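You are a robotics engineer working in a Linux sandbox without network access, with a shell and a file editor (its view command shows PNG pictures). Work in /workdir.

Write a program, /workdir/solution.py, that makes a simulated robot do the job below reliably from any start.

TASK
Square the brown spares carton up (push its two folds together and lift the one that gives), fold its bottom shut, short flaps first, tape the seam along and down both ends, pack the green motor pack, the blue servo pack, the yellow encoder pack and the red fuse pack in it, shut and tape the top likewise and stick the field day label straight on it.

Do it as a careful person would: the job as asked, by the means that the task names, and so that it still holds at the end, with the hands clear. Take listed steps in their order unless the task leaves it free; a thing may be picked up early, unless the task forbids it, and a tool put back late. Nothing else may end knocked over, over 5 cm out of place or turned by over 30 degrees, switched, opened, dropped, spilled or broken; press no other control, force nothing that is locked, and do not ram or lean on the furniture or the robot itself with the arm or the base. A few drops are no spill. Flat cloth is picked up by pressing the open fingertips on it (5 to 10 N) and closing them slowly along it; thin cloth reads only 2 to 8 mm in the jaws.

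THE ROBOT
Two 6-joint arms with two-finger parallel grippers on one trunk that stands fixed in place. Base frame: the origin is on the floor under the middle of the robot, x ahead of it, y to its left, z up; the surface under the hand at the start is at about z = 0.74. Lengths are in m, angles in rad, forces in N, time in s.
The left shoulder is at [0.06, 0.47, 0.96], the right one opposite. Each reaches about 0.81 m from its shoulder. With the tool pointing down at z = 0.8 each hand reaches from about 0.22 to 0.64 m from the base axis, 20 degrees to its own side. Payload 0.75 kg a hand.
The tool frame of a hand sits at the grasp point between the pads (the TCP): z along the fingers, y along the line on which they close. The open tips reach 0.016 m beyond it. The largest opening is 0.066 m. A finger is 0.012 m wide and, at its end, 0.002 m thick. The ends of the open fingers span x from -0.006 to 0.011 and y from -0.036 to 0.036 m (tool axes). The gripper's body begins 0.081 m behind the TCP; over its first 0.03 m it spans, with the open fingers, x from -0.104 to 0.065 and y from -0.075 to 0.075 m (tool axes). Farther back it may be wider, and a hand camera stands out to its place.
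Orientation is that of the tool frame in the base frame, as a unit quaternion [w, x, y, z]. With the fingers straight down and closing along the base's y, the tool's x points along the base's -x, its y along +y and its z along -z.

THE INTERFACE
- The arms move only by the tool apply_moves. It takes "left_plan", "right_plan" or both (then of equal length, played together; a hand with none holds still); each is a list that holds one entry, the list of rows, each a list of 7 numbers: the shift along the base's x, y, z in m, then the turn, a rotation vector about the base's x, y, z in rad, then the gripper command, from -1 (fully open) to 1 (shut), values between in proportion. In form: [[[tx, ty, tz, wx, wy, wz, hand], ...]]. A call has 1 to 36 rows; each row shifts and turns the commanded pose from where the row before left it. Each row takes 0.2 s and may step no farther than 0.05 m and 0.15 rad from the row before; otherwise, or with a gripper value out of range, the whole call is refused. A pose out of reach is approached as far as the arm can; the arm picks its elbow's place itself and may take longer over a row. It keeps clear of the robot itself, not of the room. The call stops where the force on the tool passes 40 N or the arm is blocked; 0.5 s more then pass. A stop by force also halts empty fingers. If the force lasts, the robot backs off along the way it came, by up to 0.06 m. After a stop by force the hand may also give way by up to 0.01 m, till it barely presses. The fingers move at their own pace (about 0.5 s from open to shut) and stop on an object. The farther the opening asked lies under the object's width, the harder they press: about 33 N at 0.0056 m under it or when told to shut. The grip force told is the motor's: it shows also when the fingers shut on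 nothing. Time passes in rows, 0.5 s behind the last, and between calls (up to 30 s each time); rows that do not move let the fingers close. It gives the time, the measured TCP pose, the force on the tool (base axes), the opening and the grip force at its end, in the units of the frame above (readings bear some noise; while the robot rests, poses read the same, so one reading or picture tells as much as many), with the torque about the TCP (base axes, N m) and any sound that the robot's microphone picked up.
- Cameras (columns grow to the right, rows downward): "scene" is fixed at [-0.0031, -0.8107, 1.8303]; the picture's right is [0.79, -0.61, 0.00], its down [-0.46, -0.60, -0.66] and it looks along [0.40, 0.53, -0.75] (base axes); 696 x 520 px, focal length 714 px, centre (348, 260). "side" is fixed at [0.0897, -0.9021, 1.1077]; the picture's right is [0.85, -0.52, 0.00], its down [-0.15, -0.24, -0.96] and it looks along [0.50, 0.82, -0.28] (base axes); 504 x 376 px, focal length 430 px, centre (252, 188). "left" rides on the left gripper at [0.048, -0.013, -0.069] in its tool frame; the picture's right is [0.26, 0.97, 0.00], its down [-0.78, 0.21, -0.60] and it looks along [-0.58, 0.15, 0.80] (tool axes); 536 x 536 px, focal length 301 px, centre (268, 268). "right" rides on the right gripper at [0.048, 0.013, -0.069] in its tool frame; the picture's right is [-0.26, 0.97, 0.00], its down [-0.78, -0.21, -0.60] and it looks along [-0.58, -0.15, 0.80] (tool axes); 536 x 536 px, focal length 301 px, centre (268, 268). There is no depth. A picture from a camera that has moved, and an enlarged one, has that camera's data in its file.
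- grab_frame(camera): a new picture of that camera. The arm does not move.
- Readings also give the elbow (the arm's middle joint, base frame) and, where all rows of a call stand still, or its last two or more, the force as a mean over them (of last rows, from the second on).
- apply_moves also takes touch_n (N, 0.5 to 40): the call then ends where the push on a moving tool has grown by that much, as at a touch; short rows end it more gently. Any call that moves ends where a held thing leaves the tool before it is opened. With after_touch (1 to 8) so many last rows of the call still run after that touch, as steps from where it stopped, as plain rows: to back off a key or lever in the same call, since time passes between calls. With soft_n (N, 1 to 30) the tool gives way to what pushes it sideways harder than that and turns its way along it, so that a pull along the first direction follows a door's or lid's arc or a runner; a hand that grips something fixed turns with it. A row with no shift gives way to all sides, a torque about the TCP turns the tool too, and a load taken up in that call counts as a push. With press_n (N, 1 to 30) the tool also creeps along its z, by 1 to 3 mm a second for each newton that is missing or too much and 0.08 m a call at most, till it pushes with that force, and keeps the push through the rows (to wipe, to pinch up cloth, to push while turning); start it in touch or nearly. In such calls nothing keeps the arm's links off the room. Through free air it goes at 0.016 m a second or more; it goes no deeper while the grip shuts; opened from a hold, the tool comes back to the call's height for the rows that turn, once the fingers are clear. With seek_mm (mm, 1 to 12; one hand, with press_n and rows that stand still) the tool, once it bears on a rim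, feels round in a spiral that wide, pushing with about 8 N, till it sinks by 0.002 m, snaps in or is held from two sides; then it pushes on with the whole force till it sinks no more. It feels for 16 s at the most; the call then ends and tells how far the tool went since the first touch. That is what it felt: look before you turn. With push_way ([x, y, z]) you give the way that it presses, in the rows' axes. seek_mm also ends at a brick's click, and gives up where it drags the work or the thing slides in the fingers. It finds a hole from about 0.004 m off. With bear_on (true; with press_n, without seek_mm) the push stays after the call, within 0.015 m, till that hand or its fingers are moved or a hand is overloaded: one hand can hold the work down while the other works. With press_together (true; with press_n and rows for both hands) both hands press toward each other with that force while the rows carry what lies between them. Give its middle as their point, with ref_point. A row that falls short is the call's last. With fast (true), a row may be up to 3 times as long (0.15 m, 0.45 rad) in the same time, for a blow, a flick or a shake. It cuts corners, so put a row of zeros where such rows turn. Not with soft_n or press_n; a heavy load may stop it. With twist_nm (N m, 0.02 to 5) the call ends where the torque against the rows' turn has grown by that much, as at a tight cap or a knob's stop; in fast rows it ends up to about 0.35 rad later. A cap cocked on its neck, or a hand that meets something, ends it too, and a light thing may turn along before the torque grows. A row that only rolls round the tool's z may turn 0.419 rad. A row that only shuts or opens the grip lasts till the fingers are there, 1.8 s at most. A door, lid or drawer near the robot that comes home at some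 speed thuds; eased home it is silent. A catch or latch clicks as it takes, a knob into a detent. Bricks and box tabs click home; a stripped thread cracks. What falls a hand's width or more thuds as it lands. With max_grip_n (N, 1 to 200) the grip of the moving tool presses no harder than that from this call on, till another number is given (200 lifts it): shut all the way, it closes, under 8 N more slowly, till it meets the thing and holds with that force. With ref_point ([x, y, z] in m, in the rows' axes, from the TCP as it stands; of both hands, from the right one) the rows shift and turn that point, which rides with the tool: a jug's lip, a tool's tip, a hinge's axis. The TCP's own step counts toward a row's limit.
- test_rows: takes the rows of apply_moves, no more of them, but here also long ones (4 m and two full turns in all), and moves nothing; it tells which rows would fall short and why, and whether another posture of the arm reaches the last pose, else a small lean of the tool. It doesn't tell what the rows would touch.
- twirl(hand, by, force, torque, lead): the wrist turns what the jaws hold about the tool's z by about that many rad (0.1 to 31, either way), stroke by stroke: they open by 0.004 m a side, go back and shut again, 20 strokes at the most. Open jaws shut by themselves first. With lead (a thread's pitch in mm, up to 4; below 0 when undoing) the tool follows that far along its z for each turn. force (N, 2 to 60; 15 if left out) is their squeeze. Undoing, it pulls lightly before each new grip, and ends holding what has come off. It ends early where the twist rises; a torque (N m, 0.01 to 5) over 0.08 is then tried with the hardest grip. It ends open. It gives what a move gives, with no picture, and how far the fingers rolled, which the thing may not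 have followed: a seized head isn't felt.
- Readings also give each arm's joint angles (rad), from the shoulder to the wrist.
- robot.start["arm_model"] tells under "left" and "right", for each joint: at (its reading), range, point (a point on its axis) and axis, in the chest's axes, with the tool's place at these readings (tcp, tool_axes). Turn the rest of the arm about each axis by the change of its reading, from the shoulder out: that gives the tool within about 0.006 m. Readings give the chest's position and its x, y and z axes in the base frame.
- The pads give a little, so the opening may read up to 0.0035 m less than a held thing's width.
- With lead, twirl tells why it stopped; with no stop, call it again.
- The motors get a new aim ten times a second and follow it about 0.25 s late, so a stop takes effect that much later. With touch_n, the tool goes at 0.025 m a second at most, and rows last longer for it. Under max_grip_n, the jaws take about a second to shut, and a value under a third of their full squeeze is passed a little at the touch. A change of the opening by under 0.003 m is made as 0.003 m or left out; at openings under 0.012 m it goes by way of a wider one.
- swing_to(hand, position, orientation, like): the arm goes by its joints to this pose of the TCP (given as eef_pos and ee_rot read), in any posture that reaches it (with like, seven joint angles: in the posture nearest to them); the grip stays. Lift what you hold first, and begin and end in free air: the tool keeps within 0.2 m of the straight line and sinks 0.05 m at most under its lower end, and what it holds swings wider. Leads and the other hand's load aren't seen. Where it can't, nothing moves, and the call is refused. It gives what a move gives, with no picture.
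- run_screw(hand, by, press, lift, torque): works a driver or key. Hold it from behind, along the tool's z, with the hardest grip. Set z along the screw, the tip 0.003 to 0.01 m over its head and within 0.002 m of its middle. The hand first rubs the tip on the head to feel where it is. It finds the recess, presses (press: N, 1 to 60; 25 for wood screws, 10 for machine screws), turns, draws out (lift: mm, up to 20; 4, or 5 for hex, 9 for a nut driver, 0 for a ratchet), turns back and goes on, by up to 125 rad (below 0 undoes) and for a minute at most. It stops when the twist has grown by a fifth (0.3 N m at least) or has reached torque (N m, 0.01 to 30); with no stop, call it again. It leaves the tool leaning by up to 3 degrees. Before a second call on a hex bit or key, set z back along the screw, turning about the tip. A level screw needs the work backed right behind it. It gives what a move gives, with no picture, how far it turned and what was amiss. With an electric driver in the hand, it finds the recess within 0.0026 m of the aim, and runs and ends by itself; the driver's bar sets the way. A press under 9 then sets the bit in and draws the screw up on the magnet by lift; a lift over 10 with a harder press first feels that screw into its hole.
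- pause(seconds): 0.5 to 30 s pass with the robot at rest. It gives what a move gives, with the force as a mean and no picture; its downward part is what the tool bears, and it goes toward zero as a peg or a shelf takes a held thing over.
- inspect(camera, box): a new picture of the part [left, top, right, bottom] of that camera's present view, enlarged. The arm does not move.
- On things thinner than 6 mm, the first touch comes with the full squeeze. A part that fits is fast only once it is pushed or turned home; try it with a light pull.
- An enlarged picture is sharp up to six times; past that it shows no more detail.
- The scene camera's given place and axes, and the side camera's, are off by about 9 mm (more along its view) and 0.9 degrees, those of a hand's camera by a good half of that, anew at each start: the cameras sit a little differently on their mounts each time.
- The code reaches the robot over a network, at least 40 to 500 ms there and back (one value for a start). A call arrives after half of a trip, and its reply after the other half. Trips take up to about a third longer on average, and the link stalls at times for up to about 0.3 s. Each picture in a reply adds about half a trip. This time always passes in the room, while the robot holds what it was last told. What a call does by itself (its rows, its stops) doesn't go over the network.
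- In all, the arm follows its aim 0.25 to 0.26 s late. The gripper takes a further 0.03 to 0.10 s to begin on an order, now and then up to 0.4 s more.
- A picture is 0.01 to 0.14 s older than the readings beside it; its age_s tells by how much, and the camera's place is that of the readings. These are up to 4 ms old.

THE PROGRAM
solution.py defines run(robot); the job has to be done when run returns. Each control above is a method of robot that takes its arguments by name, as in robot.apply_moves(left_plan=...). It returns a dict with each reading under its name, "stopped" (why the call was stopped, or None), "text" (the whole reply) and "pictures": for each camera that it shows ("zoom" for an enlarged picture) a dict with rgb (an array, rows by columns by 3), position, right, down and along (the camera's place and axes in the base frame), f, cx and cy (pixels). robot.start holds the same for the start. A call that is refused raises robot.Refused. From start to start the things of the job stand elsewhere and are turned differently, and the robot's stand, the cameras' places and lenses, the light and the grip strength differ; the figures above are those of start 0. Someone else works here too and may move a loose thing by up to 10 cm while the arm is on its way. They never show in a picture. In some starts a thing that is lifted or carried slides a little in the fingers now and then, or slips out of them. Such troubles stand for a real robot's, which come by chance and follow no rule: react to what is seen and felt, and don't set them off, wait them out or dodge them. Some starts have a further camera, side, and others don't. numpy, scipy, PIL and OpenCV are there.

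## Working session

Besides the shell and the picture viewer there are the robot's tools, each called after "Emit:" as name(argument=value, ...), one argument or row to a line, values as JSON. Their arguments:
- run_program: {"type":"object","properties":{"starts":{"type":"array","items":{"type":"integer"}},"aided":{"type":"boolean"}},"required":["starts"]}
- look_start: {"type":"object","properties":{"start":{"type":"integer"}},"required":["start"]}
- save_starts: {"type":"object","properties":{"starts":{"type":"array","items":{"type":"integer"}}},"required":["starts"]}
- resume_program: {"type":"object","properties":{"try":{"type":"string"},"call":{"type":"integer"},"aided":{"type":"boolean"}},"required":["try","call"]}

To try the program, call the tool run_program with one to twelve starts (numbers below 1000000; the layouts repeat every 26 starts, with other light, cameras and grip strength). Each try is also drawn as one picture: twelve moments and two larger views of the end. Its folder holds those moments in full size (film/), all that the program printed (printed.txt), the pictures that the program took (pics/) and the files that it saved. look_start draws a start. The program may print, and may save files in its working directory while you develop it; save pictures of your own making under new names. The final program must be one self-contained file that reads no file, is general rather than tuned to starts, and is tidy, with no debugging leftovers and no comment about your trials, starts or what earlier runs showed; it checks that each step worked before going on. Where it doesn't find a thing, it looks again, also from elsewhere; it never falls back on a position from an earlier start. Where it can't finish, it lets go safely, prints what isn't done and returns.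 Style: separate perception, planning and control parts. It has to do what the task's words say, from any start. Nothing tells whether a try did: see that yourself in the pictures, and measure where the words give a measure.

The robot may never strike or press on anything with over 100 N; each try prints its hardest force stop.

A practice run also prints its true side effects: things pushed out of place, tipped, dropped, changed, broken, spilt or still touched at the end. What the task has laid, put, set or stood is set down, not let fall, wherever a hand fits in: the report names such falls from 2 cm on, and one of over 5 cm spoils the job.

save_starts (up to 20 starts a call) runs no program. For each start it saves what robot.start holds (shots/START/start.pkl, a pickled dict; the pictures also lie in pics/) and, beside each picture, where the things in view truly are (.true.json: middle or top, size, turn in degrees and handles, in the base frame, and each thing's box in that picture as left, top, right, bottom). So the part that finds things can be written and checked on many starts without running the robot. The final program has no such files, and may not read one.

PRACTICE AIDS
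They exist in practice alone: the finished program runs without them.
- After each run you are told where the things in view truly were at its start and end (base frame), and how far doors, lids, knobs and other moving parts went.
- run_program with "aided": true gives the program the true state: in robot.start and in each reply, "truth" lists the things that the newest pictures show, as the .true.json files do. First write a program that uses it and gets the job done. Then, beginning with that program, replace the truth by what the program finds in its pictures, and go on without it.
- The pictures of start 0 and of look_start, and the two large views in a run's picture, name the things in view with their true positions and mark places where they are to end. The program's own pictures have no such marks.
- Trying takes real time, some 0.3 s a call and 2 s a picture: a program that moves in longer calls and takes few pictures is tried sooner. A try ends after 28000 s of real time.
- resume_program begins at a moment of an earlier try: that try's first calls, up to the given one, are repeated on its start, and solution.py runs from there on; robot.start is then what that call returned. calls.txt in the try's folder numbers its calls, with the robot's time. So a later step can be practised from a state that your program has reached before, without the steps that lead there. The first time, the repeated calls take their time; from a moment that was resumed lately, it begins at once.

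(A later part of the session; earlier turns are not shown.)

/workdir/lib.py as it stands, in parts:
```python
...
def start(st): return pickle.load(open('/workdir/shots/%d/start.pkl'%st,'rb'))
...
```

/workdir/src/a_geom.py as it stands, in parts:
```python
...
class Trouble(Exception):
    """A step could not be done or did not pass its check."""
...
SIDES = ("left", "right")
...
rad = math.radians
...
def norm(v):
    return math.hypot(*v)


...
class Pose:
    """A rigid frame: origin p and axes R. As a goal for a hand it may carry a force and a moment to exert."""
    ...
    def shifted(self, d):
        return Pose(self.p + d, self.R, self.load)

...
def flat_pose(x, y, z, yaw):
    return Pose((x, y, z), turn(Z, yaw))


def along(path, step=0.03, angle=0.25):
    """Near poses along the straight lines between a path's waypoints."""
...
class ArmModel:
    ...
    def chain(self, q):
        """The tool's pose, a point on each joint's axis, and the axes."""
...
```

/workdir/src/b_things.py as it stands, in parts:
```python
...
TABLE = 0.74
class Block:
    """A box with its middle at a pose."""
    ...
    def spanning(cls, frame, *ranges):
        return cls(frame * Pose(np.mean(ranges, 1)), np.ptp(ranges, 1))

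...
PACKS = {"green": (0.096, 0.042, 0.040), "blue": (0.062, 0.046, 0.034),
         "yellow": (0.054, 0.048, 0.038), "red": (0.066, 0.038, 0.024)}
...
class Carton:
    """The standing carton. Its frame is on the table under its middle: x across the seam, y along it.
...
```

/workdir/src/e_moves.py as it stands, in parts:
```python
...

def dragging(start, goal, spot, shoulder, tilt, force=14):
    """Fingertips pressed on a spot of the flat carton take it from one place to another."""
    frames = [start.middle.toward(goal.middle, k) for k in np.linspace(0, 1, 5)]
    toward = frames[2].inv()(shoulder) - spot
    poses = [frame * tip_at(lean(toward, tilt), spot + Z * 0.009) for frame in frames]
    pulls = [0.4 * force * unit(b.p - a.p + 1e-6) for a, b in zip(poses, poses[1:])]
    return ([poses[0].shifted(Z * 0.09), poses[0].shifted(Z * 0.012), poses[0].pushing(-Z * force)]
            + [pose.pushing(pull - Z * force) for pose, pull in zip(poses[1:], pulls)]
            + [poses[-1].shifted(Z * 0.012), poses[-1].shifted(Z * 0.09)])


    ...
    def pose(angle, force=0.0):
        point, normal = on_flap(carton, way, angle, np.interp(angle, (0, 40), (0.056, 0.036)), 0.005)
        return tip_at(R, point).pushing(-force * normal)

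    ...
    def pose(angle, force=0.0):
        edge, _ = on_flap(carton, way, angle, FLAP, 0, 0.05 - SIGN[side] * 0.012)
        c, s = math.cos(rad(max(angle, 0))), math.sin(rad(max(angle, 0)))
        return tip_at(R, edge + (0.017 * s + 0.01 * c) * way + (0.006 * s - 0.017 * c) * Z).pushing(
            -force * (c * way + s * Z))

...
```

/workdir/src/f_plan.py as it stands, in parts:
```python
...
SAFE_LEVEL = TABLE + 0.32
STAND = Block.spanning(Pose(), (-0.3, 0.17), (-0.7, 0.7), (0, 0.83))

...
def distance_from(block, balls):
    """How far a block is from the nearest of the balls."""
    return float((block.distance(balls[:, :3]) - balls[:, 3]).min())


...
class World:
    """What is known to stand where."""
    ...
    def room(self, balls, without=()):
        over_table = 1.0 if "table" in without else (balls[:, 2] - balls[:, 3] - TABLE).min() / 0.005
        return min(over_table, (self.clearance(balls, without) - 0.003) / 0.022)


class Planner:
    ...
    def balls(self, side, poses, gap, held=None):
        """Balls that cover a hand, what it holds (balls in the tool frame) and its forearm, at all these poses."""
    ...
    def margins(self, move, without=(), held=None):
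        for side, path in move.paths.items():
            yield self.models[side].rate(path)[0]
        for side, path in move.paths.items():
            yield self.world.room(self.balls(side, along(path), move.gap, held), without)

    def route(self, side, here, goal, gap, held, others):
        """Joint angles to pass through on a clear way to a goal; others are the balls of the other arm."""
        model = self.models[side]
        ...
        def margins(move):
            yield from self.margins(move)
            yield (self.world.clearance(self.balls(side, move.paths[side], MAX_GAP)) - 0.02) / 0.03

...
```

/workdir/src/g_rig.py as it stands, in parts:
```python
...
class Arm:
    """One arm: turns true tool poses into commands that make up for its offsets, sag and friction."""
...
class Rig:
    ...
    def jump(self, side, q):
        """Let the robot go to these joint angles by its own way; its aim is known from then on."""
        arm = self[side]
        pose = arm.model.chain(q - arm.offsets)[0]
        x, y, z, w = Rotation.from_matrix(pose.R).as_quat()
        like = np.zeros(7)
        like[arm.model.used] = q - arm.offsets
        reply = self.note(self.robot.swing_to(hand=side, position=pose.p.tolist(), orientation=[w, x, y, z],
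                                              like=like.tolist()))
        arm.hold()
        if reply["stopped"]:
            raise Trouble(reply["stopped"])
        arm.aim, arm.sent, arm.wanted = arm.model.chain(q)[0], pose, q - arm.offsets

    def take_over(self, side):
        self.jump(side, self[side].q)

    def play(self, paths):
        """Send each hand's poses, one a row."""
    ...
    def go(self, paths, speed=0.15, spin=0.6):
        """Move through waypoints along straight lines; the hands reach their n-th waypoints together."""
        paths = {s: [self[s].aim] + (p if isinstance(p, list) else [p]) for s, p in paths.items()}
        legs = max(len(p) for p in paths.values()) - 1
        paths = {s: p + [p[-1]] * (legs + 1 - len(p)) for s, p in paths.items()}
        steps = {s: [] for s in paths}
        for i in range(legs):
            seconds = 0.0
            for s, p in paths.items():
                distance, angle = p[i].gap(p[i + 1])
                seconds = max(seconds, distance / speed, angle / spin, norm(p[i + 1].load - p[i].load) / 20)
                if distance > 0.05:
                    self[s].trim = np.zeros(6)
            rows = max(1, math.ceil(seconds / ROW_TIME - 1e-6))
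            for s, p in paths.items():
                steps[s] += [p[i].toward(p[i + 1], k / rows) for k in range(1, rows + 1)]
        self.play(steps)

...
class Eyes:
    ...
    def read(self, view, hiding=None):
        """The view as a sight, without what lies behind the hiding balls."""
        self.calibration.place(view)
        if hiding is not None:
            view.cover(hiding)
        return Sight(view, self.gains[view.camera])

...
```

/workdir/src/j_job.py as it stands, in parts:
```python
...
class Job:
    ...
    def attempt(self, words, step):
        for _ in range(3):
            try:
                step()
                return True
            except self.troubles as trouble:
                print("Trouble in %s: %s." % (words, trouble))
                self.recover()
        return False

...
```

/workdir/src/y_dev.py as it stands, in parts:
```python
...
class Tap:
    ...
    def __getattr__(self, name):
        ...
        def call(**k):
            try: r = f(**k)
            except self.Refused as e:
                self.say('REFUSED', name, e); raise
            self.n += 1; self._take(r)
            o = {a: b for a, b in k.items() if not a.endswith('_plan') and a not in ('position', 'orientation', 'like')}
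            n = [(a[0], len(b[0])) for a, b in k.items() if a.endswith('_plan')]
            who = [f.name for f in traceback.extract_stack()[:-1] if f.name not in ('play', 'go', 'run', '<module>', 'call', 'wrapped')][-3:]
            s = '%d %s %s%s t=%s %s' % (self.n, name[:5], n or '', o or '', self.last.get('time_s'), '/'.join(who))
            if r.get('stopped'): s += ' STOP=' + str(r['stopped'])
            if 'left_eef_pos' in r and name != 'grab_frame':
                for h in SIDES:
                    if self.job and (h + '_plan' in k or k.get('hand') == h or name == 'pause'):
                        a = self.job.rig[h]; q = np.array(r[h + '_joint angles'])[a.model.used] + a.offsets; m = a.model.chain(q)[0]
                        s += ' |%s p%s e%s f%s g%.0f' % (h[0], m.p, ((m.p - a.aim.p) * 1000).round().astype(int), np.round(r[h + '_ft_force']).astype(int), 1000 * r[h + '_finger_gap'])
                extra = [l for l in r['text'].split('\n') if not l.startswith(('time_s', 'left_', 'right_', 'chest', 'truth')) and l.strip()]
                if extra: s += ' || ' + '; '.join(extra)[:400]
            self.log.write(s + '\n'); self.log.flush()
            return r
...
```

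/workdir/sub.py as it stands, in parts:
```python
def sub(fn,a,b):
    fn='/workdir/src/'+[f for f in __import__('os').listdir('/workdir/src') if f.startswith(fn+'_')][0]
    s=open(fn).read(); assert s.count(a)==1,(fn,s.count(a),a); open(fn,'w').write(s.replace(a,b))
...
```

```bash
cd /workdir && grep -h "||" runs/057_start*/log.txt runs/058*/log.txt 2>/dev/null | sed 's/.*|| //' | sed 's/[0-9.]\+/N/g' | sort | uniq -c | sort -rn | head -30; cat sub.py lg.sh mk.sh dry.sh; cat dry2.py
```

```text
      4 left joints allow a turn about the tool's z of: [N, -N]; right joints allow a turn about the tool's z of: [N, -N]; stops so far: N, the hardest at N N
      2 stops so far: N, the hardest at N N
      1 left hand out of reach, approached as far as the arm can: row N (row N: the arm would meet the robot's body; short by N m and N rad); left joints allow a turn about the tool's z of: [N, -N]; right joints allow a turn about the tool's z of: [N, -N]; stops so far: N, the hardest at N N
def sub(fn,a,b):
    fn='/workdir/src/'+[f for f in __import__('os').listdir('/workdir/src') if f.startswith(fn+'_')][0]
    s=open(fn).read(); assert s.count(a)==1,(fn,s.count(a),a); open(fn,'w').write(s.replace(a,b))
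def cut(fn,a,b,new=''):
    fn='/workdir/src/'+[f for f in __import__('os').listdir('/workdir/src') if f.startswith(fn+'_')][0]
    s=open(fn).read(); assert s.count(a)==1,(fn,s.count(a),a); i=s.index(a); j=s.index(b,i+len(a)) if b else len(s); open(fn,'w').write(s[:i]+new+s[j:])
#!/bin/bash
# lg.sh run_start first last : compact log between call numbers
awk -v a=${2:-0} -v b=${3:-99999} '/^[0-9]/{n=$1} n>=a && n<=b' /workdir/runs/$1/log.txt | grep -v "grab_" | grep -v "${4:-travel/swing}" | sed -E "s/ apply \[[^]]*\]//; s/ +/ /g; s/\[ /[/g; s/ \]/]/g; s/([^0-9])0\.([0-9])/\1.\2/g; s/ t=([0-9]+)\.[0-9]/ \1s/; s/the commanded pose is now the measured one//; s/\(the readings are from after the stop\)//" | cut -c1-${W:-200}
#!/bin/bash
# mk.sh exp/file.py : dev build
cd /workdir; cat src/[a-x]_*.py src/y_dev.py $1 > solution.py; python3 -m py_compile solution.py
cd /workdir; export OMP_NUM_THREADS=1 OPENBLAS_NUM_THREADS=1; python3 dry2.py ${1:-0 2 3 5 8 9} > /tmp/a.txt 2>&1 & python3 dry2.py ${2:-11 12 13 17 20 24} > /tmp/b.txt 2>&1; wait; cat /tmp/a.txt /tmp/b.txt | cut -c1-260
exec(open('lib.py').read())
import sys,time
stat={}
def callers(): return [f.name for f in traceback.extract_stack()[:-2]]
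def play(self,paths):
    tr={s:self[s].track(p) for s,p in paths.items()}
    n=max(len(t) for t in tr.values()); stat['t']+=0.2*n+0.7
    for k in range(0,n,2):
        B=[J.planner.balls(s,[self[s].model.chain(tr[s][min(k,len(tr[s])-1)] if s in tr else self[s].q)[0]],self[s].gap,J.hands.held[s]) for s in SIDES]
        d=apart(*B)
        if d<stat['apart'][0]: stat['apart']=(round(d,3),[c for c in callers() if c not in('go','swing')][-2:])
    for s,p in paths.items():
        a=self[s]; dq=np.abs(np.diff(np.vstack([a.q,tr[s]]),axis=0)).max()
        if dq>stat['dq'][0]: stat['dq']=(round(dq,2),[c for c in callers() if c not in('go','swing')][-2:])
        a.read=tr[s][-1]-a.offsets; a.aim=p[-1]; g=(1-a.jaws)*MAX_GAP/2; c=callers()
        if c[-1]=='set_jaws': a.gap=g+(0.007 if c[-2]=='take' else 0.017 if c[-2]=='take_gun' else 0)
def jump(self,side,q):
    a=self[side]; a.read=q-a.offsets; a.aim=a.pose; stat['t']+=4; stat['jumps'].append(side[0]+('!' if J.hands.held[side] is not None else ''))
def pause(self,s): stat['t']+=s
Rig.play,Rig.jump,Rig.pause=play,jump,pause
def sights_(self,c): stat['pics']+=len(c); return [1]*len(c)
Scout.sights=sights_; Scout.find=staticmethod(lambda s,n,g=None:copy.copy(g)); shown_in_place=lambda *a:True
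def survey_(self):
    self.planner.world=(lambda e,t,c:World(e,t,c[c[:,2]<TABLE+0.28]))(*pickle.load(open('cal/w%d.pkl'%st,'rb')))
    for s in SIDES: jump(self.rig,s,self.rig[s].model.rate(surveying(s,self.rig[s].model.shoulder)[-1:],self.rig[s].q)[1])
Scout.survey=survey_
for st in ([int(a) for a in sys.argv[1:]] or SV):
    stat=dict(t=0,pics=0,apart=(1,),dq=(0,),jumps=[]); J=Job(NS(start=start(st),Refused=KeyboardInterrupt)); t=time.time(); r='ok'
    for w,step in J.steps():
        try: step()
        except Trouble as e:
            r='%s: %s %s'%(w,e,[f.name for f in traceback.extract_tb(e.__traceback__)][1:]); tb=e.__traceback__
            while tb:
                if tb.tb_frame.f_code.co_name=='route' and 'floor' in tb.tb_frame.f_locals:
                    L=tb.tb_frame.f_locals; r+=' needed %.3f here %.3f goal %.3f'%(L['floor'],L['clearance'](L['here'],L['here']),L['clearance'](L['goal'],L['goal']))
                    b=J.planner.balls(L['side'],[L['model'].chain(np.array(L[k]))[0] for k in ('here','goal')],L['gap'],L['held']); print('apart',apart(b,L['others']),np.array([L[k] for k in ('here','goal')]),[L['model'].chain(np.array(L[k]))[0].p for k in ('here','goal')], 'other',J.rig[OTHER[L['side']]].aim.p)
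                tb=tb.tb_next
            break
    stat['t']=round(stat['t']); stat['jumps']=''.join(stat['jumps']); print(st,r,*stat.values(),'cpu%.0f'%(time.time()-t),flush=True)
```

```bash
cd /workdir && cat src/c_view.py src/d_see.py
```

```text
# ======================================================================
# Perception: pictures and their cameras
# ======================================================================

# A finger as its own camera sees it, in the tool frame with the jaws shut.
FINGER_OUTLINE = np.array([(x, y, z) for z, xs, ys in ((0.018, (-0.006, 0.012), (-0.002, 0.005)),
                                                       (-0.05, (-0.03, 0.026), (-0.002, 0.034)))
                           for x in xs for y in ys])
TIP_CORNERS = np.array([(0.0085, 0.033, 0.016), (0.0085, -0.033, 0.016)])  # of the open fingers


class View:
    """A picture with its camera: pose has x to the picture's right, y down and z along the view."""

    def __init__(self, picture, camera, arm=None):
        self.rgb = np.ascontiguousarray(picture["rgb"], np.uint8)
        self.camera = camera
        self.f = float(picture["f"])
        self.centre = vec(picture["cx"], picture["cy"]) - 0.5
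        self.pose = self.given = Pose(picture["position"], axes_zx(picture["along"], picture["right"]))
        self.clear = np.ones(self.rgb.shape[:2], np.uint8)
        if arm is not None:
            self.read, self.mount = arm.read, arm.reported.inv() * self.given
            for sign in (1, -1):
                finger = arm.reported((FINGER_OUTLINE + Y * arm.gap / 2) * vec(1, sign, 1))
                cv2.fillConvexPoly(self.clear, cv2.convexHull(self.project(finger).astype(np.int32)), 0)
            dark = cv2.blur(self.rgb.max(2), (3, 3)) < 70
            self.clear[dark & (cv2.erode(self.clear, np.ones((61, 61))) == 0)] = 0

    def cover(self, balls):
        """Leave out what lies behind these balls (x, y, z, radius)."""
        depths = self.pose.inv()(balls[:, :3])[:, 2]
        for pixel, radius, depth in zip(self.project(balls[:, :3]), balls[:, 3], depths):
            if depth > 0.1:
                cv2.circle(self.clear, tuple(map(int, pixel)), int(self.f * (radius + 0.01) / depth), 0, -1)

    def project(self, points):
        local = self.pose.inv()(points)
        return self.centre + self.f * local[..., :2] / np.maximum(local[..., 2:], 1e-3)

    def rays(self, pixels):
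        """Directions through pixels, in the camera's axes."""
        flat = (np.asarray(pixels, float) - self.centre) / self.f
        return np.concatenate([flat, np.ones(flat.shape[:-1] + (1,))], -1)

    def on_level(self, pixels, z):
        rays = self.rays(pixels) @ self.pose.R.T
        return self.pose.p + rays * (z - self.pose.p[2]) / rays[..., 2:]

    def sample(self, points, image=None):
        """The picture's values where it shows these points (an array of rows by columns by 3)."""
        pixels = self.project(points).astype(np.float32)
        return cv2.remap(self.rgb if image is None else image, pixels, None, cv2.INTER_LINEAR)


def grid(frame, half_x, half_y, step):
    """Points on a frame's xy plane, laid out as a picture: x to the right, y upward."""
    x, y = np.meshgrid(np.arange(-half_x, half_x + step / 2, step), np.arange(half_y, -half_y - step / 2, -step))
    return frame(np.dstack([x, y, np.zeros_like(x)]))


def matched_rays(views):
    """Features that two pictures share, as the pictures' numbers and the rays in each camera's axes."""
    sift, contrast = cv2.SIFT_create(1500, contrastThreshold=0.012), cv2.createCLAHE(2.0, (6, 6))
    features = []
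    for view in views:
        grey = contrast.apply(cv2.cvtColor(view.rgb, cv2.COLOR_RGB2GRAY))
        points, marks = sift.detectAndCompute(grey, cv2.erode(view.clear, np.ones((13, 13))))
        if len(points) > 20:
            rays = view.rays(np.array([p.pt for p in points]) - 0.25)
            features.append((views.index(view), rays, np.sqrt(marks / marks.sum(1, keepdims=True))))
    found = []
    for (i, rays_i, marks_i), (j, rays_j, marks_j) in itertools.combinations(features, 2):
        a, b = views[i].pose, views[j].pose
        if norm(b.p - a.p) < 0.04:
            continue
        distance = 2 - 2 * marks_i @ marks_j.T
        best, two = distance.argmin(1), np.partition(distance, 1, 1)
        sure = (two[:, 0] < 0.6 * two[:, 1]) & (distance.argmin(0)[best] == np.arange(len(best)))
        u, v = rays_i[sure], rays_j[best[sure]]
        u, v = (w[np.abs(skew(u @ a.R.T, v @ b.R.T, b.p - a.p)) < 0.2] for w in (u, v))
        if len(u) >= 12:
            _, fits = cv2.findEssentialMat(u[:, :2], v[:, :2], np.eye(3), cv2.RANSAC, 0.999, 0.004)
            if fits is not None and fits.sum() >= 10:
                keep = np.flatnonzero(fits)
                keep = keep[::1 + len(keep) // 80]
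                found.append((np.full(len(keep), i), np.full(len(keep), j), u[keep], v[keep]))
    if len(found) < len(views):
        raise Trouble("the pictures have too little in common to calibrate the arms")
    return [np.concatenate(part) for part in zip(*found)]


def skew(u, v, base):
    """The angle by which rays from two cameras, a base apart, miss each other."""
    u, v = (w / np.linalg.norm(w, axis=1, keepdims=True) for w in (u, v))
    across_u, across_v = np.cross(base, u), np.cross(base, v)
    return (across_u * v).sum(1) / np.sqrt((across_u ** 2 + across_v ** 2).sum(1))


def tip_rays(views):
    """Rays to the corners of the open fingers, which stay dark through all pictures of their camera."""
    first = views[0]
    bright = np.sort([view.rgb.mean(2, dtype=np.float32) for view in views], 0)[-3:].mean(0)
    limit = 0.6 * np.median(bright[first.clear == 0]) + 0.4 * np.median(bright[first.clear == 1])
    tool = first.pose * first.mount.inv()
    rays = []
    for corner in TIP_CORNERS:
        points = grid(Pose(corner), 0.022, 0.022, 0.0001)
        dark = points[first.sample(tool(points), bright) < limit]
        rays.append(first.mount.inv()(dark[np.argmax(dark[:, 0] - np.abs(dark[:, 1]))]))
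    return np.array(rays)


class Calibration:
    """The joints' offsets and the cameras' misplacements, found from features that pictures share."""

    SPREAD = np.array([np.radians([1.5, 0.7, 0.7, 3, 1.5, 3])] * 2
                      + [[0.004, 0.004, 0.008, 0.009, 0.009, 0.009]] * 2 + [[0.01, 0.01, 0.015, 0.017, 0.017, 0.017]])
    CAMERAS = SIDES + ("scene",)

    def __init__(self, models):
        self.models = models
        self.errors = np.zeros_like(self.SPREAD)

    def offsets(self, side):
        return self.errors[SIDES.index(side)].copy()

    def place(self, view):
        pose = view.given
        if view.camera in SIDES:
            pose = self.models[view.camera].chain(view.read + self.offsets(view.camera))[0] * view.mount
        error = self.errors[2 + self.CAMERAS.index(view.camera)]
        view.pose = pose * Pose(error[:3], from_rotvec(error[3:]))
        return view

    def fit(self, views):
        """Returns the median miss of the features' rays, in rad."""
        i, j, u, v = matched_rays(views)
        own = [[view for view in views if view.camera == side] for side in SIDES]
        tips = [(mine[0].mount, tip_rays(mine)) for mine in own]

        def misses(x):
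            self.errors = x.reshape(self.SPREAD.shape) * self.SPREAD
            p = np.array([self.place(view).pose.p for view in views])
            R = np.array([view.pose.R for view in views])
            parts = [skew(np.einsum("nij,nj->ni", R[i], u), np.einsum("nij,nj->ni", R[j], v), p[j] - p[i])]
            for (mount, rays), error in zip(tips, self.errors[2:]):
                seen = (mount * Pose(error[:3], from_rotvec(error[3:]))).inv()(TIP_CORNERS)
                parts.append((seen / seen[:, 2:] - rays / rays[:, 2:])[:, :2].ravel())
            return np.concatenate(parts)

        x = np.zeros(self.SPREAD.size)
        for scale in (0.08, 0.04, 0.02, 0.01, 0.005, 0.003, 0.002, 0.002, 0.0015, 0.0015):
            miss = misses(x)
            slope = np.column_stack([(misses(x + 1e-4 * e) - miss) / 1e-4 for e in np.eye(len(x))])
            trust = np.r_[0.1 / (scale ** 2 + miss[:len(i)] ** 2), 1 / (0.002 ** 2 + (miss[len(i):] / 5) ** 2)]
            weighted = slope.T * trust
            x = x - np.linalg.solve(weighted @ slope + np.eye(len(x)), weighted @ miss + x)
        return float(np.median(np.abs(misses(x))))


# ======================================================================
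# Perception: colours and shapes
# ======================================================================

MAT_COLOUR = vec(112, 140, 139)

# Hue (degrees), its tolerance and the least saturation, in the plane of log(red/green) and log(blue/green).
HUES = {"green": (214, 16, 0.33), "blue": (132, 26, 0.27), "yellow": (275, 12, 0.45), "red": (353, 24, 0.38),
        "brown": (299, 30, 0.17), "orange": (295, 16, 0.62), "mat": (183, 24, 0.09)}


def ramp(values, width):
    return np.clip(0.5 + values / width, 0, 1)


def white_balance(views):
    """The gains that give the mat its usual colour in these pictures of one camera."""
    pixels = np.concatenate([view.rgb[::4, ::4][view.clear[::4, ::4] > 0] for view in views]) + 2.0
    red, blue = np.log(pixels[:, [0, 2]] / pixels[:, [1]]).T
    mat = (np.abs(red + 0.23) < 0.14) & (np.abs(blue) < 0.15) & (pixels[:, 1] > 70)
    return MAT_COLOUR / np.median(pixels[mat], 0) if mat.sum() > 200 else np.ones(3)


class Sight:
    """A placed picture, read as how far each pixel is of each colour."""

    def __init__(self, view, gains):
        self.view = view
        rgb = (cv2.GaussianBlur(view.rgb.astype(np.float32), (0, 0), 0.7) + 2) * gains.astype(np.float32)
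        red, blue = np.log(rgb[..., 0] / rgb[..., 1]), np.log(rgb[..., 2] / rgb[..., 1])
        self.hue, self.saturation = np.degrees(np.arctan2(blue, red)), np.hypot(red, blue)
        self.light = rgb.max(2) / MAT_COLOUR.max()
        self.known = {}

    def colour(self, name):
        if name not in self.known:
            if name == "white":
                share = ramp(0.16 - self.saturation, 0.06) * ramp(self.light - 1.25, 0.2)
            elif name == "bench":
                share = ramp(0.07 - self.saturation, 0.03) * ramp(0.3 - np.abs(self.light - 1.0), 0.1)
            else:
                hue, tolerance, least = HUES[name]
                share = (ramp(tolerance - np.abs(wrap(self.hue - hue, 360)), 8) * ramp(self.saturation - least, least / 2)
                         * ramp(self.light - 0.2, 0.1))
                if name == "mat":
                    share *= ramp(0.42 - self.saturation, 0.06) * ramp(self.light - 0.4, 0.1)
            self.known[name] = (share * self.view.clear).astype(np.float32)
        return self.known[name]

    def evidence(self, name):
        """From 1 where a thing of this colour shows, to -1 where the table does. Print on it counts half."""
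        key = "evidence of " + name
            own, mat = self.colour(name), self.colour("mat")
            if name == "white":
                own = cv2.morphologyEx(own, cv2.MORPH_CLOSE, np.ones((9, 9)))
            elif name in PACKS:
                own = np.maximum(own, 0.5 * enclosed(own > 0.5) * (1 - mat))
            against = np.maximum(np.maximum(mat, 0.5 * self.colour("bench")), 0.25)
            signed = (own - against * np.clip(1 - 2 * own, 0, 1) ** 0.5) * self.view.clear
            self.known[key] = cv2.GaussianBlur(signed.astype(np.float32), (0, 0), 1.3)


def enclosed(mask):
    """The convex hulls of a mask's patches."""
    hulls = np.zeros(mask.shape, np.uint8)
    joined = cv2.morphologyEx(mask.astype(np.uint8), cv2.MORPH_CLOSE, np.ones((5, 5)))
    for outline in cv2.findContours(joined, cv2.RETR_EXTERNAL, cv2.CHAIN_APPROX_SIMPLE)[0]:
        cv2.fillConvexPoly(hulls, cv2.convexHull(outline), 1)
    return hulls


def silhouette(view, pieces):
    """What convex pieces cover in a picture: the slices of their window and a mask of it."""
    local = [view.pose.inv()(points) for points in pieces]
    outlines = [view.centre + view.f * p[:, :2] / np.maximum(p[:, 2:], 0.004) for p in local if p[:, 2].max() > 0.01]
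    every = np.concatenate(outlines or [np.zeros((1, 2))])
    low, high = (np.clip(corner, 0, view.clear.shape[::-1]).astype(int) for corner in (every.min(0), every.max(0) + 2))
    mask = np.zeros((high - low)[::-1], np.uint8)
    if mask.size:
        for outline in outlines:
            cv2.fillConvexPoly(mask, cv2.convexHull(((outline - low) * 16).astype(np.int32)), 1, shift=4)
    return (slice(low[1], high[1]), slice(low[0], high[0])), mask


def covered(sights, pieces, image):
    """The sum over all pictures of image(sight) within the pieces' silhouette."""
    total = 0.0
    for sight in sights:
        window, mask = silhouette(sight.view, pieces)
        if mask.size:
            total += float(np.einsum("ij,ij->", image(sight)[window], mask))
    return total


def share(sights, pieces, image):
    """The mean of image(sight) over the pieces' silhouettes."""
    return covered(sights, pieces, image) / max(covered(sights, pieces, lambda s: s.view.clear.astype(np.float32)), 50)


def best_sights(sights, pieces, count):
    """The pictures that show most of the pieces."""
    areas = [covered([sight], pieces, lambda s: s.view.clear.astype(np.float32)) for sight in sights]
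    return [sights[k] for k in np.argsort(areas)[::-1][:count] if areas[k] > 100]


def climb(score, start, steps, halvings=5):
    """Pattern search for the values with the best score."""
    best, steps = np.array(start, float), np.array(steps, float)
    top = score(best)
    for _ in range(halvings + 1):
        for _ in range(12):
            before = best
            for step in np.diag(steps):
                for trial in (best + step, best - step):
                    if (value := score(trial)) > top:
                        best, top = trial, value
                        break
            if best is before:
                break
            if (value := score(2 * best - before)) > top:
                best, top = 2 * best - before, value
        steps = steps / 2
    return best


def fit_shape(sights, colour, shape, start, steps, count=6):
    """The values for which shape(values), a list of convex pieces, covers the colour best; and how well (0 to 1)."""
    sights = best_sights(sights, shape(start), count)
    values = climb(lambda v: covered(sights, shape(v), lambda s: s.evidence(colour)), start, steps)
    return values, share(sights, shape(values), lambda s: s.evidence(colour))


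# The part of the table that the arms can reach, as a frame and its half sizes.
WORK_AREA = flat_pose(0.48, -0.1, TABLE, 0), 0.28, 0.75


def seen_from_above(sights, points, image):
    """The mean of image(sight) at points over the pictures that show them, and the number of those."""
    total, count = np.zeros(points.shape[:2]), np.zeros(points.shape[:2])
    for sight in sights:
        view = sight.view
        way = view.pose.p - points
        shown = view.sample(points, view.clear) * (way[..., 2] > 0.3 * np.linalg.norm(way, axis=2))
        shown = shown * (way @ view.pose.R[:, 2] < 0)
        total += shown * view.sample(points, image(sight))
        count += shown
    return total / np.maximum(count, 1), count


def likely_places(sights, colour, size, height, count=3, step=0.004):
    """Where a rectangle of this colour may lie at a height over the table: the best (x, y, yaw)."""
    area, half_x, half_y = WORK_AREA
    points = grid(area.shifted(Z * height), half_x, half_y, step)
    mean, shown = seen_from_above(sights, points, lambda s: s.evidence(colour))
    mean = (mean * shown / (shown + 0.5)).astype(np.float32)
    near = np.minimum(*(np.hypot(points[..., 0] - 0.06, points[..., 1] - y) for y in (0.47, -0.47))) < 0.76
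    half = step * round((norm(size[:2]) / 2 + 0.015) / step)
    cells = grid(Pose(), half, half, step)
    yaws, scores = np.radians(np.arange(-90, 90, 7.5)), []
    for yaw in yaws:
        distance = Block(flat_pose(0, 0, 0, yaw), (size[0], size[1], 1)).distance(cells)
        inside, ring = distance < 0, (distance > 0.005) & (distance < 0.015)
        scores.append(cv2.filter2D(mean, -1, inside / inside.sum())
                      - 0.7 * cv2.filter2D(np.maximum(mean, 0), -1, ring / ring.sum()))
    score, turned, places = np.max(scores, 0) * near * (points[..., 0] < 0.7), np.argmax(scores, 0), []
    while len(places) < count and score.max() > 0.1:
        cell = np.unravel_index(score.argmax(), score.shape)
        places.append((*points[cell][:2], yaws[turned[cell]]))
        score[np.linalg.norm(points - points[cell], axis=2) < 0.7 * size[0]] = 0
    return places


# ======================================================================
# Perception: the things. Each finder returns None where the pictures don't show its thing.
# ======================================================================


def find_pack(sights, name):
    """The pack as a block on the table, on whichever face it lies; the block's x is its longer side."""
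    a, b, c = PACKS[name]
    found = []
    for place in likely_places(sights, name, (a, b), c / 2, 5):
        near = best_sights(sights, [standing_on(TABLE, (a, b, c), *place).corners()], 5)
        fits = []
        for size, favour in (((a, b, c), 1.0), ((a, c, b), 0.93), ((b, c, a), 0.9)):
            values, _ = fit_shape(near, name, lambda v: [standing_on(TABLE, size, *v).corners()], place,
                                  (0.006, 0.006, 0.15))
            block = standing_on(TABLE, size, *values)
            fits.append((favour * covered(near, [block.corners()], lambda s: s.evidence(name)), block))
        block = max(fits, key=lambda fit: fit[0])[1]
        quality = share(near, [block.corners()], lambda s: s.evidence(name))
        printed = share(near, [block.corners()], lambda s: s.view.clear * ramp(0.3 - s.saturation, 0.1)
                        * ramp(s.light - 0.6, 0.2) * (1 - s.colour("mat")))
        if quality > 0.3 and printed > 0.1:
            found.append((quality, block))
    return max(found, key=lambda fit: fit[0])[1] if found else None


def find_flat_carton(sights):
    """The flat carton. The slits between its upper flaps tell which way round it lies."""
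    def fitted(start):
        return fit_shape(sights, "brown", lambda v: Sleeve.flat(*v).pieces(), start, (0.008, 0.008, 0.06), 8)

    for place in likely_places(sights, "brown", (LONG + SHORT, TALL + 2 * FLAP), 0.005, 2, 0.008):
        values, quality = fitted(place)
        if quality > 0.7:
            values = min((values, values + Z * math.pi), key=lambda v: slit_light(sights, Sleeve.flat(*v).frame))
            return Sleeve.flat(*fitted(values)[0])
    return None


def slit_light(sights, frame):
    darkest = []
    for y in (-0.09, 0.09):
        points = grid(frame * Pose((SHORT - LONG / 2, y, 0.01)), 0.012, 0.02, 0.001)
        mean, shown = seen_from_above(sights, points, lambda s: s.light)
        if shown.min() > 0:
            darkest.append(mean.mean(0).min() / np.median(mean))
    return min(darkest, default=1.0)


def find_sleeve(sights, guess):
    """The lying carton near a guess."""
    def sleeve(v):
        angle = float(np.clip(v[3], FLAT, rad(135)))
        return Sleeve(flat_pose(*v[:2], TABLE, v[2]) * Pose(-X * SHORT / 2 * math.cos(angle)), angle)

    starts = [Sleeve(guess.frame, angle) for angle in (FLAT, rad(35), rad(88))]
    fits = [fit_shape(sights, "brown", lambda v: sleeve(v).pieces(), (*start.middle.p[:2], start.frame.yaw, start.angle),
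                      (0.012, 0.012, 0.08, 0.15)) for start in starts]
    values, quality = max(fits, key=lambda fit: covered(sights, sleeve(fit[0]).pieces(), lambda s: s.evidence("brown")))
    return sleeve(values) if quality > 0.6 else None


def find_carton(sights, guess):
    """The standing carton near a guess. Flaps that its outline doesn't show keep their guessed angles."""
    def carton(v):
        return Carton(flat_pose(*v[:2], TABLE, v[2]), guess.inverted, np.minimum(v[3:], math.pi / 2))

    values, quality = fit_shape(sights, "brown", lambda v: carton(v).pieces(),
                                (*guess.frame.p[:2], guess.frame.yaw, *guess.flaps), (0.012, 0.012, 0.08) + (0.15,) * 4)
    return carton(values) if quality > 0.6 else None


def find_gun(sights):
    """The lying tape gun, from its red hub and handle."""
    def gun(v):
        return Gun(flat_pose(*v[:2], TABLE + GUN_LEVEL, v[2]) * Pose(-GUN_HUB))

    found = []
    for x, y, _ in likely_places(sights, "red", (0.065, 0.065), GUN_LEVEL + 0.026, 4):
        roll = [drum(Pose((x, y, TABLE)), 0, 0, 0.054, 0, 0.054)]
        near = best_sights(sights, roll, 6)
        if share(near, roll, lambda s: s.colour("orange")) > 0.25:
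            yaw = max(np.radians(range(0, 360, 6)),
                      key=lambda yaw: covered(near, gun((x, y, yaw)).pieces(), lambda s: s.colour("red")))
            found.append(fit_shape(near, "red", lambda v: gun(v).pieces(), (x, y, yaw), (0.004, 0.004, 0.05)))
    values, quality = max(found, key=lambda fit: fit[1], default=(None, 0))
    return gun(values) if quality > 0.45 else None


def find_feeder(sights):
    """The feeder with its label; its dark top shows beyond the label's stuck end."""
    level = TABLE + FEEDER_HEIGHT
    found = []
    for place in likely_places(sights, "white", LABEL, FEEDER_HEIGHT, 5):
        (x, y, yaw), quality = fit_shape(sights, "white", lambda v: [standing_on(level, LABEL, *v).corners()], place,
                                         (0.004, 0.004, 0.08))
        for frame in (flat_pose(x, y, level, yaw + k) for k in (0, math.pi)):
            beyond = grid(frame * Pose((0.068, 0, 0)), 0.012, 0.025, 0.004)
            dark = seen_from_above(sights, beyond, lambda s: ramp(0.7 - s.light, 0.2))[0].mean()
            if quality > 0.45 and dark > 0.6:
                found.append((quality + dark, Feeder(frame)))
    return max(found, key=lambda fit: fit[0])[1] if found else None


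def shown_in_place(sights, colour, thing):
    """Whether the pictures show a thing where it is taken to be, and no better anywhere near by."""
    pivot = Pose(middle(thing))
    pieces = [pivot.inv()(piece) for piece in thing.pieces()]

    def shape(v):
        return [(pivot * flat_pose(*v[:2], 0, v[2]))(piece) for piece in pieces]

    near = best_sights(sights, thing.pieces(), 3)
    best = fit_shape(near, colour, shape, (0, 0, 0), (0.02, 0.02, 0.1))[1]
    return share(near, thing.pieces(), lambda s: s.evidence(colour)) > max(0.3, best - 0.12)


def table_edge(sights):
    """The x of the table's front edge."""
    points = grid(flat_pose(0.32, -0.1, TABLE, 0), 0.14, 0.35, 0.002)
    mat = seen_from_above(sights, points, lambda s: s.colour("mat"))[0] > 0.3
    return float(np.percentile(points[0, mat.argmax(1), 0][mat.any(1)], 30))


def clutter(sights, edge, known, step=0.01):
    """Points that fill whatever stands on the table besides the known blocks: the room that no picture sees through."""
    area, half_x, half_y = WORK_AREA
    ground = grid(area, half_x, half_y, step / 2)
    bare = seen_from_above(sights, ground, lambda s: np.maximum(s.colour("mat"), s.colour("bench")))[0]
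    taken = (bare < 0.3) & (ground[..., 0] > edge + 0.012)
    for block in known:
        level = np.dstack([ground[..., :2], np.full(taken.shape, block.pose.p[2])])
        taken &= block.distance(level) > 0.012 + 0.3 * block.size[2]
    taken = cv2.morphologyEx(taken.astype(np.uint8), cv2.MORPH_OPEN, np.ones((2, 2)))

    def clear_through(sight):
        if "through" not in sight.known:
            pixels = np.dstack(np.meshgrid(*map(np.arange, sight.light.shape[::-1])))
            cells = (sight.view.on_level(pixels, TABLE) - ground[0, 0])[..., :2] * (1, -1) / (step / 2)
            behind = cv2.remap(bare, cells.astype(np.float32), None, cv2.INTER_NEAREST) > 0.5
            sight.known["through"] = (sight.colour("mat") > 0.85) + np.float32(0.3) * sight.colour("bench") * behind
        return sight.known["through"]

    columns, points = ground[::2, ::2][taken[::2, ::2] > 0][None], []
    for height in np.arange(0, 0.28, step):
        if columns.size:
            points.append(columns[0] + Z * height)
            through, count = seen_from_above(sights, columns + Z * (height + step), clear_through)
            columns = columns[:, (count * through)[0] < 0.8]
    return np.concatenate(points or [np.zeros((1, 3))])
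```

```bash
cd /workdir && cat exp/p.py | head -50; cat lib.py | head -40; cat > t23.py <<'E'
exec(open('lib.py').read())
P=pickle.load(open('runs/059_start8/probe.pkl','rb'))
print(len(P)); import collections as C
print(C.Counter(__import__('re').sub(r'[-0-9.]+','N',str(t))[:150] for p,R,t in P).most_common(6))
E
python3 t23.py
```

```text
def run(robot):
    rig=Rig(robot); res=[]; shown=0
    for s in SIDES: rig.take_over(s)
    home={s:Pose((0.33,SIGN[s]*0.40,1.06),lean(vec(-1,SIGN[s]*0.4,0),10)) for s in SIDES}
    rig.swing({s:rig[s].model.rate([home[s]],rig[s].q)[1] for s in SIDES})
    s='left'; a=rig[s]
    def test(P):
        nonlocal shown
        if a.model.rate([P])[0]<0.05: return None
        pts=[a.sent,Pose((0.4,P.p[1]*0.5+0.15,0.95),P.R),Pose((max(P.p[0],0.36),P.p[1],P.p[2]),P.R),P]
        rows=[[*map(float,q.p-p.p),*map(float,to_rotvec(q.R@p.R.T)),-1.0] for p,q in zip(pts,pts[1:])]
        t=robot.test_rows(left_plan=[rows])['text']; res.append((P.p,P.R,t))
        if 'body' in t and shown<2: print(t[:600]); shown+=1
        return 'body' not in t
    for name,Rf in (('down',lambda p:lean(a.model.shoulder-p,5)),('fwd',lambda p:lean(-X,70)),('side',lambda p:lean(Y,77))):
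        for z in (0.68,0.72,0.76,0.85,1.0,1.15):
            o='%s z%.2f:'%(name,z)
            for y in (0.2,0.1,0.0,-0.1,-0.16):
                last='-'
                for x in np.arange(0.36,0.0,-0.04):
                    p=vec(x,y,z); r=test(Pose(p,Rf(p)))
                    if r is None: last+='?'; break
                    if not r:
                        p=vec(x+0.02,y,z); last='%.2f'%(x+0.02 if test(Pose(p,Rf(p))) else x+0.04); break
                    last='<%.2f'%x
                o+=' '+last
            print(o)
    pickle.dump(res,open('probe.pkl','wb'))
import glob,re
for f in sorted(glob.glob('/workdir/src/[a-y]_*.py')): exec(open(f).read())
def gridded(im,hx,hy,step,every=0.01,c=(0,0)):
    im=im.copy()
    for x in np.arange(math.ceil((c[0]-hx)/every)*every,c[0]+hx,every):
        u=int(round((x-c[0]+hx)/step)); cv2.line(im,(u,0),(u,8),(255,255,0),1); cv2.putText(im,'%d'%round(x*1000),(u-10,20),0,0.33,(255,255,0))
        for y in np.arange(math.ceil((c[1]-hy)/every)*every,c[1]+hy,every):
            v=int(round((hy-y+c[1])/step)); im[max(v-1,0):v+1,max(u-1,0):u+1]=(255,255,0); cv2.putText(im,'%d'%round(y*1000),(0,v+3),0,0.33,(255,255,0))
    return im
def out(ims,fn='/workdir/v/a.png',cols=None):
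    H=max(i.shape[0] for i in ims); W=max(i.shape[1] for i in ims); cols=cols or len(ims)
    ims=[np.pad(i if i.ndim==3 else np.dstack([i]*3),((0,H-i.shape[0]),(0,W-i.shape[1]),(0,0))) for i in ims]; ims+=[ims[0]*0]*(-len(ims)%cols)
    cv2.imwrite(fn,np.vstack([np.hstack(ims[k:k+cols]) for k in range(0,len(ims),cols)])[...,::-1])
def truth(st):
    T={}
    for f in glob.glob('/workdir/shots/%d/pics/*.true.json'%st):
        for t in json.load(open(f))['things']: T[t['name'].replace('brown spares ','')]=t
    return T
def start(st): return pickle.load(open('/workdir/shots/%d/start.pkl'%st,'rb'))
SH=vec(0.006,0,0)
SIZE={'green motor pack':PACKS['green'],'blue servo pack':PACKS['blue'],'yellow encoder pack':PACKS['yellow'],'red fuse pack':PACKS['red']}
from types import SimpleNamespace as NS
SV=[0,2,3,5,8,9,11,12,13,17,20,24]
def survey(st,cal=True):
    S=pickle.load(open('/workdir/runs/056_start%d/shots.pkl'%st,'rb')); s=start(st)
    V=[View(x['pic'],x['camera'],NS(read=x['read'],reported=Pose(*x['reported']),gap=0.066) if x['read'] is not None else None) for x in S]
    C=Calibration({h:Arm(h,s).model for h in SIDES})
    if cal:
        C.errors=pickle.load(open('/workdir/cal/e%d.pkl'%st,'rb'))
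        for v in V: C.place(v)
    return V,C
def flat_truth(st):
    T=truth(st)['carton inside']; y=rad(T['yaw']); R=turn(Z,y)
    return Pose(vec(T['top'][0],T['top'][1],0.74)+R@vec(0.075,0.045,0)+SH,R)
def pack_truth(st,n):
    t=truth(st).get(n)
    return None if t is None else flat_pose(*t['centre'],rad(t['yaw'])).shifted(SH)
def vis(v,P):
    u=v.project(P); ok=(u>2).all(-1)&(u<np.array(v.rgb.shape[1::-1])-3).all(-1)&(v.pose.inv()(P)[...,2]>0.02); ui=u[ok].round().astype(int); ok2=v.clear[ui[:,1],ui[:,0]]>0
    return v.rgb[ui[ok2,1],ui[ok2,0]].astype(float)
356
[('every row is in reach', 274), ("left hand would fall short: row N (row N: the arm would meet the robot's body; short by N m and N rad; no clear posture reaches the last pose from her", 29), ('left hand would fall short: row N (row N: joint N at its end (N is at the shoulder); short by N m and N rad; no clear posture reaches the last pose fr', 22), ("left hand would fall short: row N, N (row N: the arm would meet the robot's body; short by N m and N rad; no clear posture reaches the last pose from ", 15), ('left hand would fall short: row N (row N: joint N at its end (N is at the shoulder); short by N m and N rad; another posture of the arm reaches the la', 9), ('left hand would fall short: row N (row N: joint N, N at its end (N is at the shoulder); short by N m and N rad; another posture of the arm reaches the', 5)]
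```

```bash
cd /workdir && cat > t23.py <<'E'
exec(open('lib.py').read())
P=pickle.load(open('runs/059_start8/probe.pkl','rb'))
pl=Planner({h:Arm(h,start(8)).model for h in SIDES},None)
rows=[(Pose(p,R),'body' in t) for p,R,t in P if 'body' in t or 'every' in t]
B=[pl.balls('left',[p],0.066) for p,_ in rows]; bad=np.array([b for _,b in rows])
for xm in (0.15,0.17,0.18,0.19,0.2,0.21,0.22):
    o=''
    for zm in (0.8,0.83,0.85,0.87,0.89,0.91,0.93):
        blk=Block.spanning(Pose(),(-0.3,xm),(-0.7,0.7),(0,zm)); d=np.array([distance_from(blk,b) for b in B])
        o+=' | %.2f: bad max %.3f ok min %.3f'%(zm,d[bad].max(),d[~bad].min()) if 0 else ' | %.3f %.3f'%(d[bad].max(),d[~bad].min())
    print(xm,o)
blk=Block.spanning(Pose(),(-0.3,0.19),(-0.7,0.7),(0,0.87)); d=np.array([distance_from(blk,b) for b in B])
for k in np.argsort(-d*bad+(~bad)*9)[:12]: print(rows[k][0].p,rows[k][0].R[:,2],round(d[k],3))
print([t for p,R,t in P if 'body' in t][0])
E
python3 t23.py; grep -n "meet" runs/057*/log.txt | cut -c1-500
```

```text
0.15  | 0.044 0.013 | 0.025 0.012 | 0.018 0.008 | 0.018 -0.012 | 0.018 -0.032 | 0.018 -0.042 | 0.018 -0.052
0.17  | 0.034 -0.007 | 0.011 -0.008 | -0.002 -0.008 | -0.002 -0.012 | -0.002 -0.032 | -0.002 -0.052 | -0.002 -0.062
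0.18  | 0.034 -0.017 | 0.010 -0.018 | -0.010 -0.018 | -0.012 -0.018 | -0.012 -0.032 | -0.012 -0.052 | -0.012 -0.072
0.19  | 0.034 -0.027 | 0.004 -0.027 | -0.010 -0.028 | -0.022 -0.028 | -0.022 -0.032 | -0.022 -0.052 | -0.022 -0.072
0.2  | 0.034 -0.037 | 0.004 -0.037 | -0.010 -0.038 | -0.030 -0.038 | -0.032 -0.038 | -0.032 -0.052 | -0.032 -0.072
0.21  | 0.034 -0.047 | 0.004 -0.047 | -0.016 -0.047 | -0.030 -0.048 | -0.042 -0.048 | -0.042 -0.052 | -0.042 -0.072
0.22  | 0.034 -0.057 | 0.004 -0.057 | -0.016 -0.057 | -0.030 -0.058 | -0.050 -0.058 | -0.052 -0.058 | -0.052 -0.072
[0.24 0.2  0.76] [ 0.048 -0.073 -0.996] -0.022
[0.24 0.2  0.68] [ 0.048 -0.073 -0.996] -0.022
[0.24 0.2  0.72] [ 0.048 -0.073 -0.996] -0.022
[0.2  0.2  0.85] [ 0.04  -0.077 -0.996] -0.025
[0.24 0.1  0.68] [ 0.038 -0.078 -0.996] -0.025
[0.24 0.1  0.72] [ 0.038 -0.078 -0.996] -0.025
[0.24 0.1  0.76] [ 0.038 -0.078 -0.996] -0.025
[0.2  0.1  0.85] [ 0.031 -0.082 -0.996] -0.026
[0.24 0.   0.76] [ 0.031 -0.081 -0.996] -0.026
[0.24 0.   0.72] [ 0.031 -0.081 -0.996] -0.026
[0.24 0.   0.68] [ 0.031 -0.081 -0.996] -0.026
[0.2  0.   0.85] [ 0.025 -0.084 -0.996] -0.027
left hand would fall short: row 3 (row 3: the arm would meet the robot's body; short by 0.014 m and 0.0 rad; no clear posture reaches the last pose from here; it does with the tool turned by [-0.14, 0.209, -0.017] rad about the base axes)
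```

```bash
cd /workdir && cat > ed.py <<'E'
from sub import *
sub('f','STAND = Block.spanning(Pose(), (-0.3, 0.17), (-0.7, 0.7), (0, 0.83))','STAND = Block.spanning(Pose(), (-0.3, 0.17), (-0.7, 0.7), (0, 0.85))\nGIVE = 0.004  # m by which a hand aims beyond its place for each newton that it exerts')
sub('f','''            yield self.world.room(self.balls(side, along(path), move.gap, held), without)
''','''            yield self.world.room(self.balls(side, along(path), move.gap, held), without)
            aims = [pose.shifted(GIVE * pose.load[:3]) for pose in path]
            yield distance_from(STAND, self.balls(side, aims, move.gap)) / 0.025
''')
sub('e','def dragging(start, goal, spot, shoulder, tilt, force=14):','def dragging(start, goal, spot, shoulder, tilt, force=9):')
sub('e','pulls = [0.4 * force * unit','pulls = [0.5 * force * unit')
sub('g','''                raise Trouble(reply["stopped"])

    def go(''','''                raise Trouble(reply["stopped"])
            if "out of reach" in reply["text"]:
                for side in tracks:
                    self.take_over(side)
                raise Trouble("a move fell short")

    def go(''')
sub('g','norm(p[i + 1].load - p[i].load) / 20)','norm(p[i + 1].load - p[i].load) / 12)')
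sub('j','''        for _ in range(3):
            try:
                step()''','''        for _ in range(5):
            try:
                step()''')
sub('y',"'chest', 'truth')) and l.strip()]","'chest', 'truth', 'left joints', 'right joints', 'stops so far')) and l.strip()]")
E
python3 ed.py && time bash dry.sh
```

```text
0 ok 848 92 (-0.005, ['fold', 'bend']) (np.float64(0.19), ['<module>', 'tape']) lrllll cpu15
2 ok 895 97 (-0.005, ['fold', 'bend']) (np.float64(0.24), ['square', 'raise_walls']) lrllllll cpu29
3 ok 920 108 (-0.005, ['fold', 'bend']) (np.float64(0.25), ['begin', 'travel']) lrllllll cpu39
5 ok 894 99 (-0.005, ['fold', 'bend']) (np.float64(0.2), ['<module>', 'tape']) lrllllll cpu25
8 making room: there is no room or no reach to work on the carton ['make_room', 'work_place', 'choose'] 8 0 (1,) (0,) lr cpu8
9 ok 914 104 (-0.005, ['fold', 'bend']) (np.float64(0.19), ['<module>', 'tape']) lrllllrr cpu31
11 making room: there is no room or no reach to work on the carton ['make_room', 'work_place', 'choose'] 8 0 (1,) (0,) lr cpu14
12 making room: there is no room or no reach to work on the carton ['make_room', 'work_place', 'choose'] 8 0 (1,) (0,) lr cpu10
13 ok 966 113 (-0.005, ['fold', 'bend']) (np.float64(0.19), ['<module>', 'tape']) lrllllll cpu37
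17 ok 932 109 (-0.005, ['fold', 'bend']) (np.float64(0.2), ['<module>', 'tape']) lrllllll cpu32
20 ok 877 99 (-0.005, ['fold', 'bend']) (np.float64(0.19), ['return_gun', 'reach']) lrllll cpu17
24 ok 899 104 (-0.006, ['fold', 'bend']) (np.float64(0.22), ['return_gun', 'reach']) lrllll cpu35
real	2m28.805s
user	4m51.647s
sys	0m0.184s
```

```bash
cd /workdir && cat t15.py | head -20; cat > t24.py <<'E'
exec(open('lib.py').read())
def planner(st):
    e,t,c=pickle.load(open('cal/w%d.pkl'%st,'rb')); return Planner({h:Arm(h,start(st)).model for h in SIDES},World(e,t,c[c[:,2]<TABLE+0.28]))
if __name__=='__main__':
  for st,fr in ((8,(0.40,-0.18,30)),(8,(0.37,-0.18,30)),(11,(0.37,-0.18,30))):
    pl=planner(st); frame=flat_pose(*fr[:2],TABLE,rad(fr[2])); print(st,fr,pl.world.edge)
    cartons=[Carton(frame,i,(0,0,0,0)) for i in (True,False)]
    for k,(mv,held) in enumerate(itertools.chain(*map(pl.work_moves,cartons))):
        print(k,list(mv.paths),np.array(list(pl.margins(mv,('carton','gun',*PACKS),held))).round(2))
E
python3 t24.py
```

```text
exec(open('lib.py').read())
import time,sys
def planner(st):
    s=start(st); return Planner({h:Arm(h,s).model for h in SIDES},World(*pickle.load(open('cal/w%d.pkl'%st,'rb'))))
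if __name__=='__main__':
  for st in ([int(a) for a in sys.argv[1:]] or SV):
    P=planner(st); t=time.time(); W=P.work_place(); m=list(P.work_margins(W)); print('%d e%.2f W%s %.2f@%d %.0fs'%(st,P.world.edge,fp(W),min(m),np.argmin(m),time.time()-t),end='; ')
8 (0.4, -0.18, 30) 0.23400000000000004
0 ['left'] [1.37 3.73 5.32]
1 ['right'] [1.55 3.16 2.9 ]
2 ['right'] [0.83 3.56 3.27]
3 ['left', 'right'] [ 0.62  1.79  5.94  4.68  9.96 10.24]
4 ['left', 'right'] [0.81 3.66 6.36 6.2  6.95 6.24]
5 ['left'] [0.85 0.51 4.47]
6 ['right'] [ 1.39 -0.17 -0.02]
7 ['right'] [0.94 0.24 0.39]
8 ['left', 'right'] [1.12 2.83 4.3  3.32 9.13 9.27]
9 ['left', 'right'] [1.09 3.37 1.41 5.06 2.01 1.89]
10 ['left', 'right'] [1.17 3.35 0.73 7.34 2.98 2.56]
11 ['right'] [2.84 4.51 7.08]
12 ['right'] [2.57 4.61 6.22]
13 ['right'] [3.01 5.72 5.15]
14 ['right'] [3.05 4.52 7.42]
8 (0.37, -0.18, 30) 0.23400000000000004
0 ['left'] [1.05 4.11 4.32]
1 ['right'] [1.39 3.16 2.9 ]
2 ['right'] [0.82 3.56 3.26]
3 ['left', 'right'] [ 1.08  2.07  4.96  3.68 10.24  9.1 ]
4 ['left', 'right'] [1.14 3.86 6.76 5.57 6.2  5.58]
5 ['left'] [0.55 1.38 3.27]
6 ['right'] [ 1.39 -0.17 -0.03]
7 ['right'] [0.95 0.23 0.33]
8 ['left', 'right'] [1.6  3.09 3.35 2.27 9.31 8.12]
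9 ['left', 'right'] [0.89 2.94 1.46 3.96 0.71 0.74]
10 ['left', 'right'] [0.83 3.1  1.2  6.34 1.69 1.47]
11 ['right'] [2.55 4.94 5.89]
12 ['right'] [2.86 4.61 5.02]
13 ['right'] [2.83 4.41 4.  ]
14 ['right'] [3.35 5.23 6.24]
11 (0.37, -0.18, 30) 0.2860000000000001
0 ['left'] [1.05 6.43 4.32]
1 ['right'] [1.39 3.16 2.9 ]
2 ['right'] [0.82 3.56 3.26]
3 ['left', 'right'] [ 1.08  2.07  4.96  3.68 10.42  9.1 ]
4 ['left', 'right'] [1.13 3.86 6.76 5.57 6.2  5.58]
5 ['left'] [0.55 4.43 3.27]
6 ['right'] [ 1.4  -0.17 -0.03]
7 ['right'] [0.95 0.23 0.33]
8 ['left', 'right'] [1.6  3.09 3.35 2.27 9.31 8.12]
9 ['left', 'right'] [0.89 2.94 3.82 3.96 0.71 0.74]
10 ['left', 'right'] [0.83 3.1  4.6  6.34 1.69 1.47]
11 ['right'] [2.55 5.73 5.89]
12 ['right'] [2.86 4.61 5.02]
13 ['right'] [2.83 4.41 4.  ]
14 ['right'] [3.35 6.95 6.24]
```

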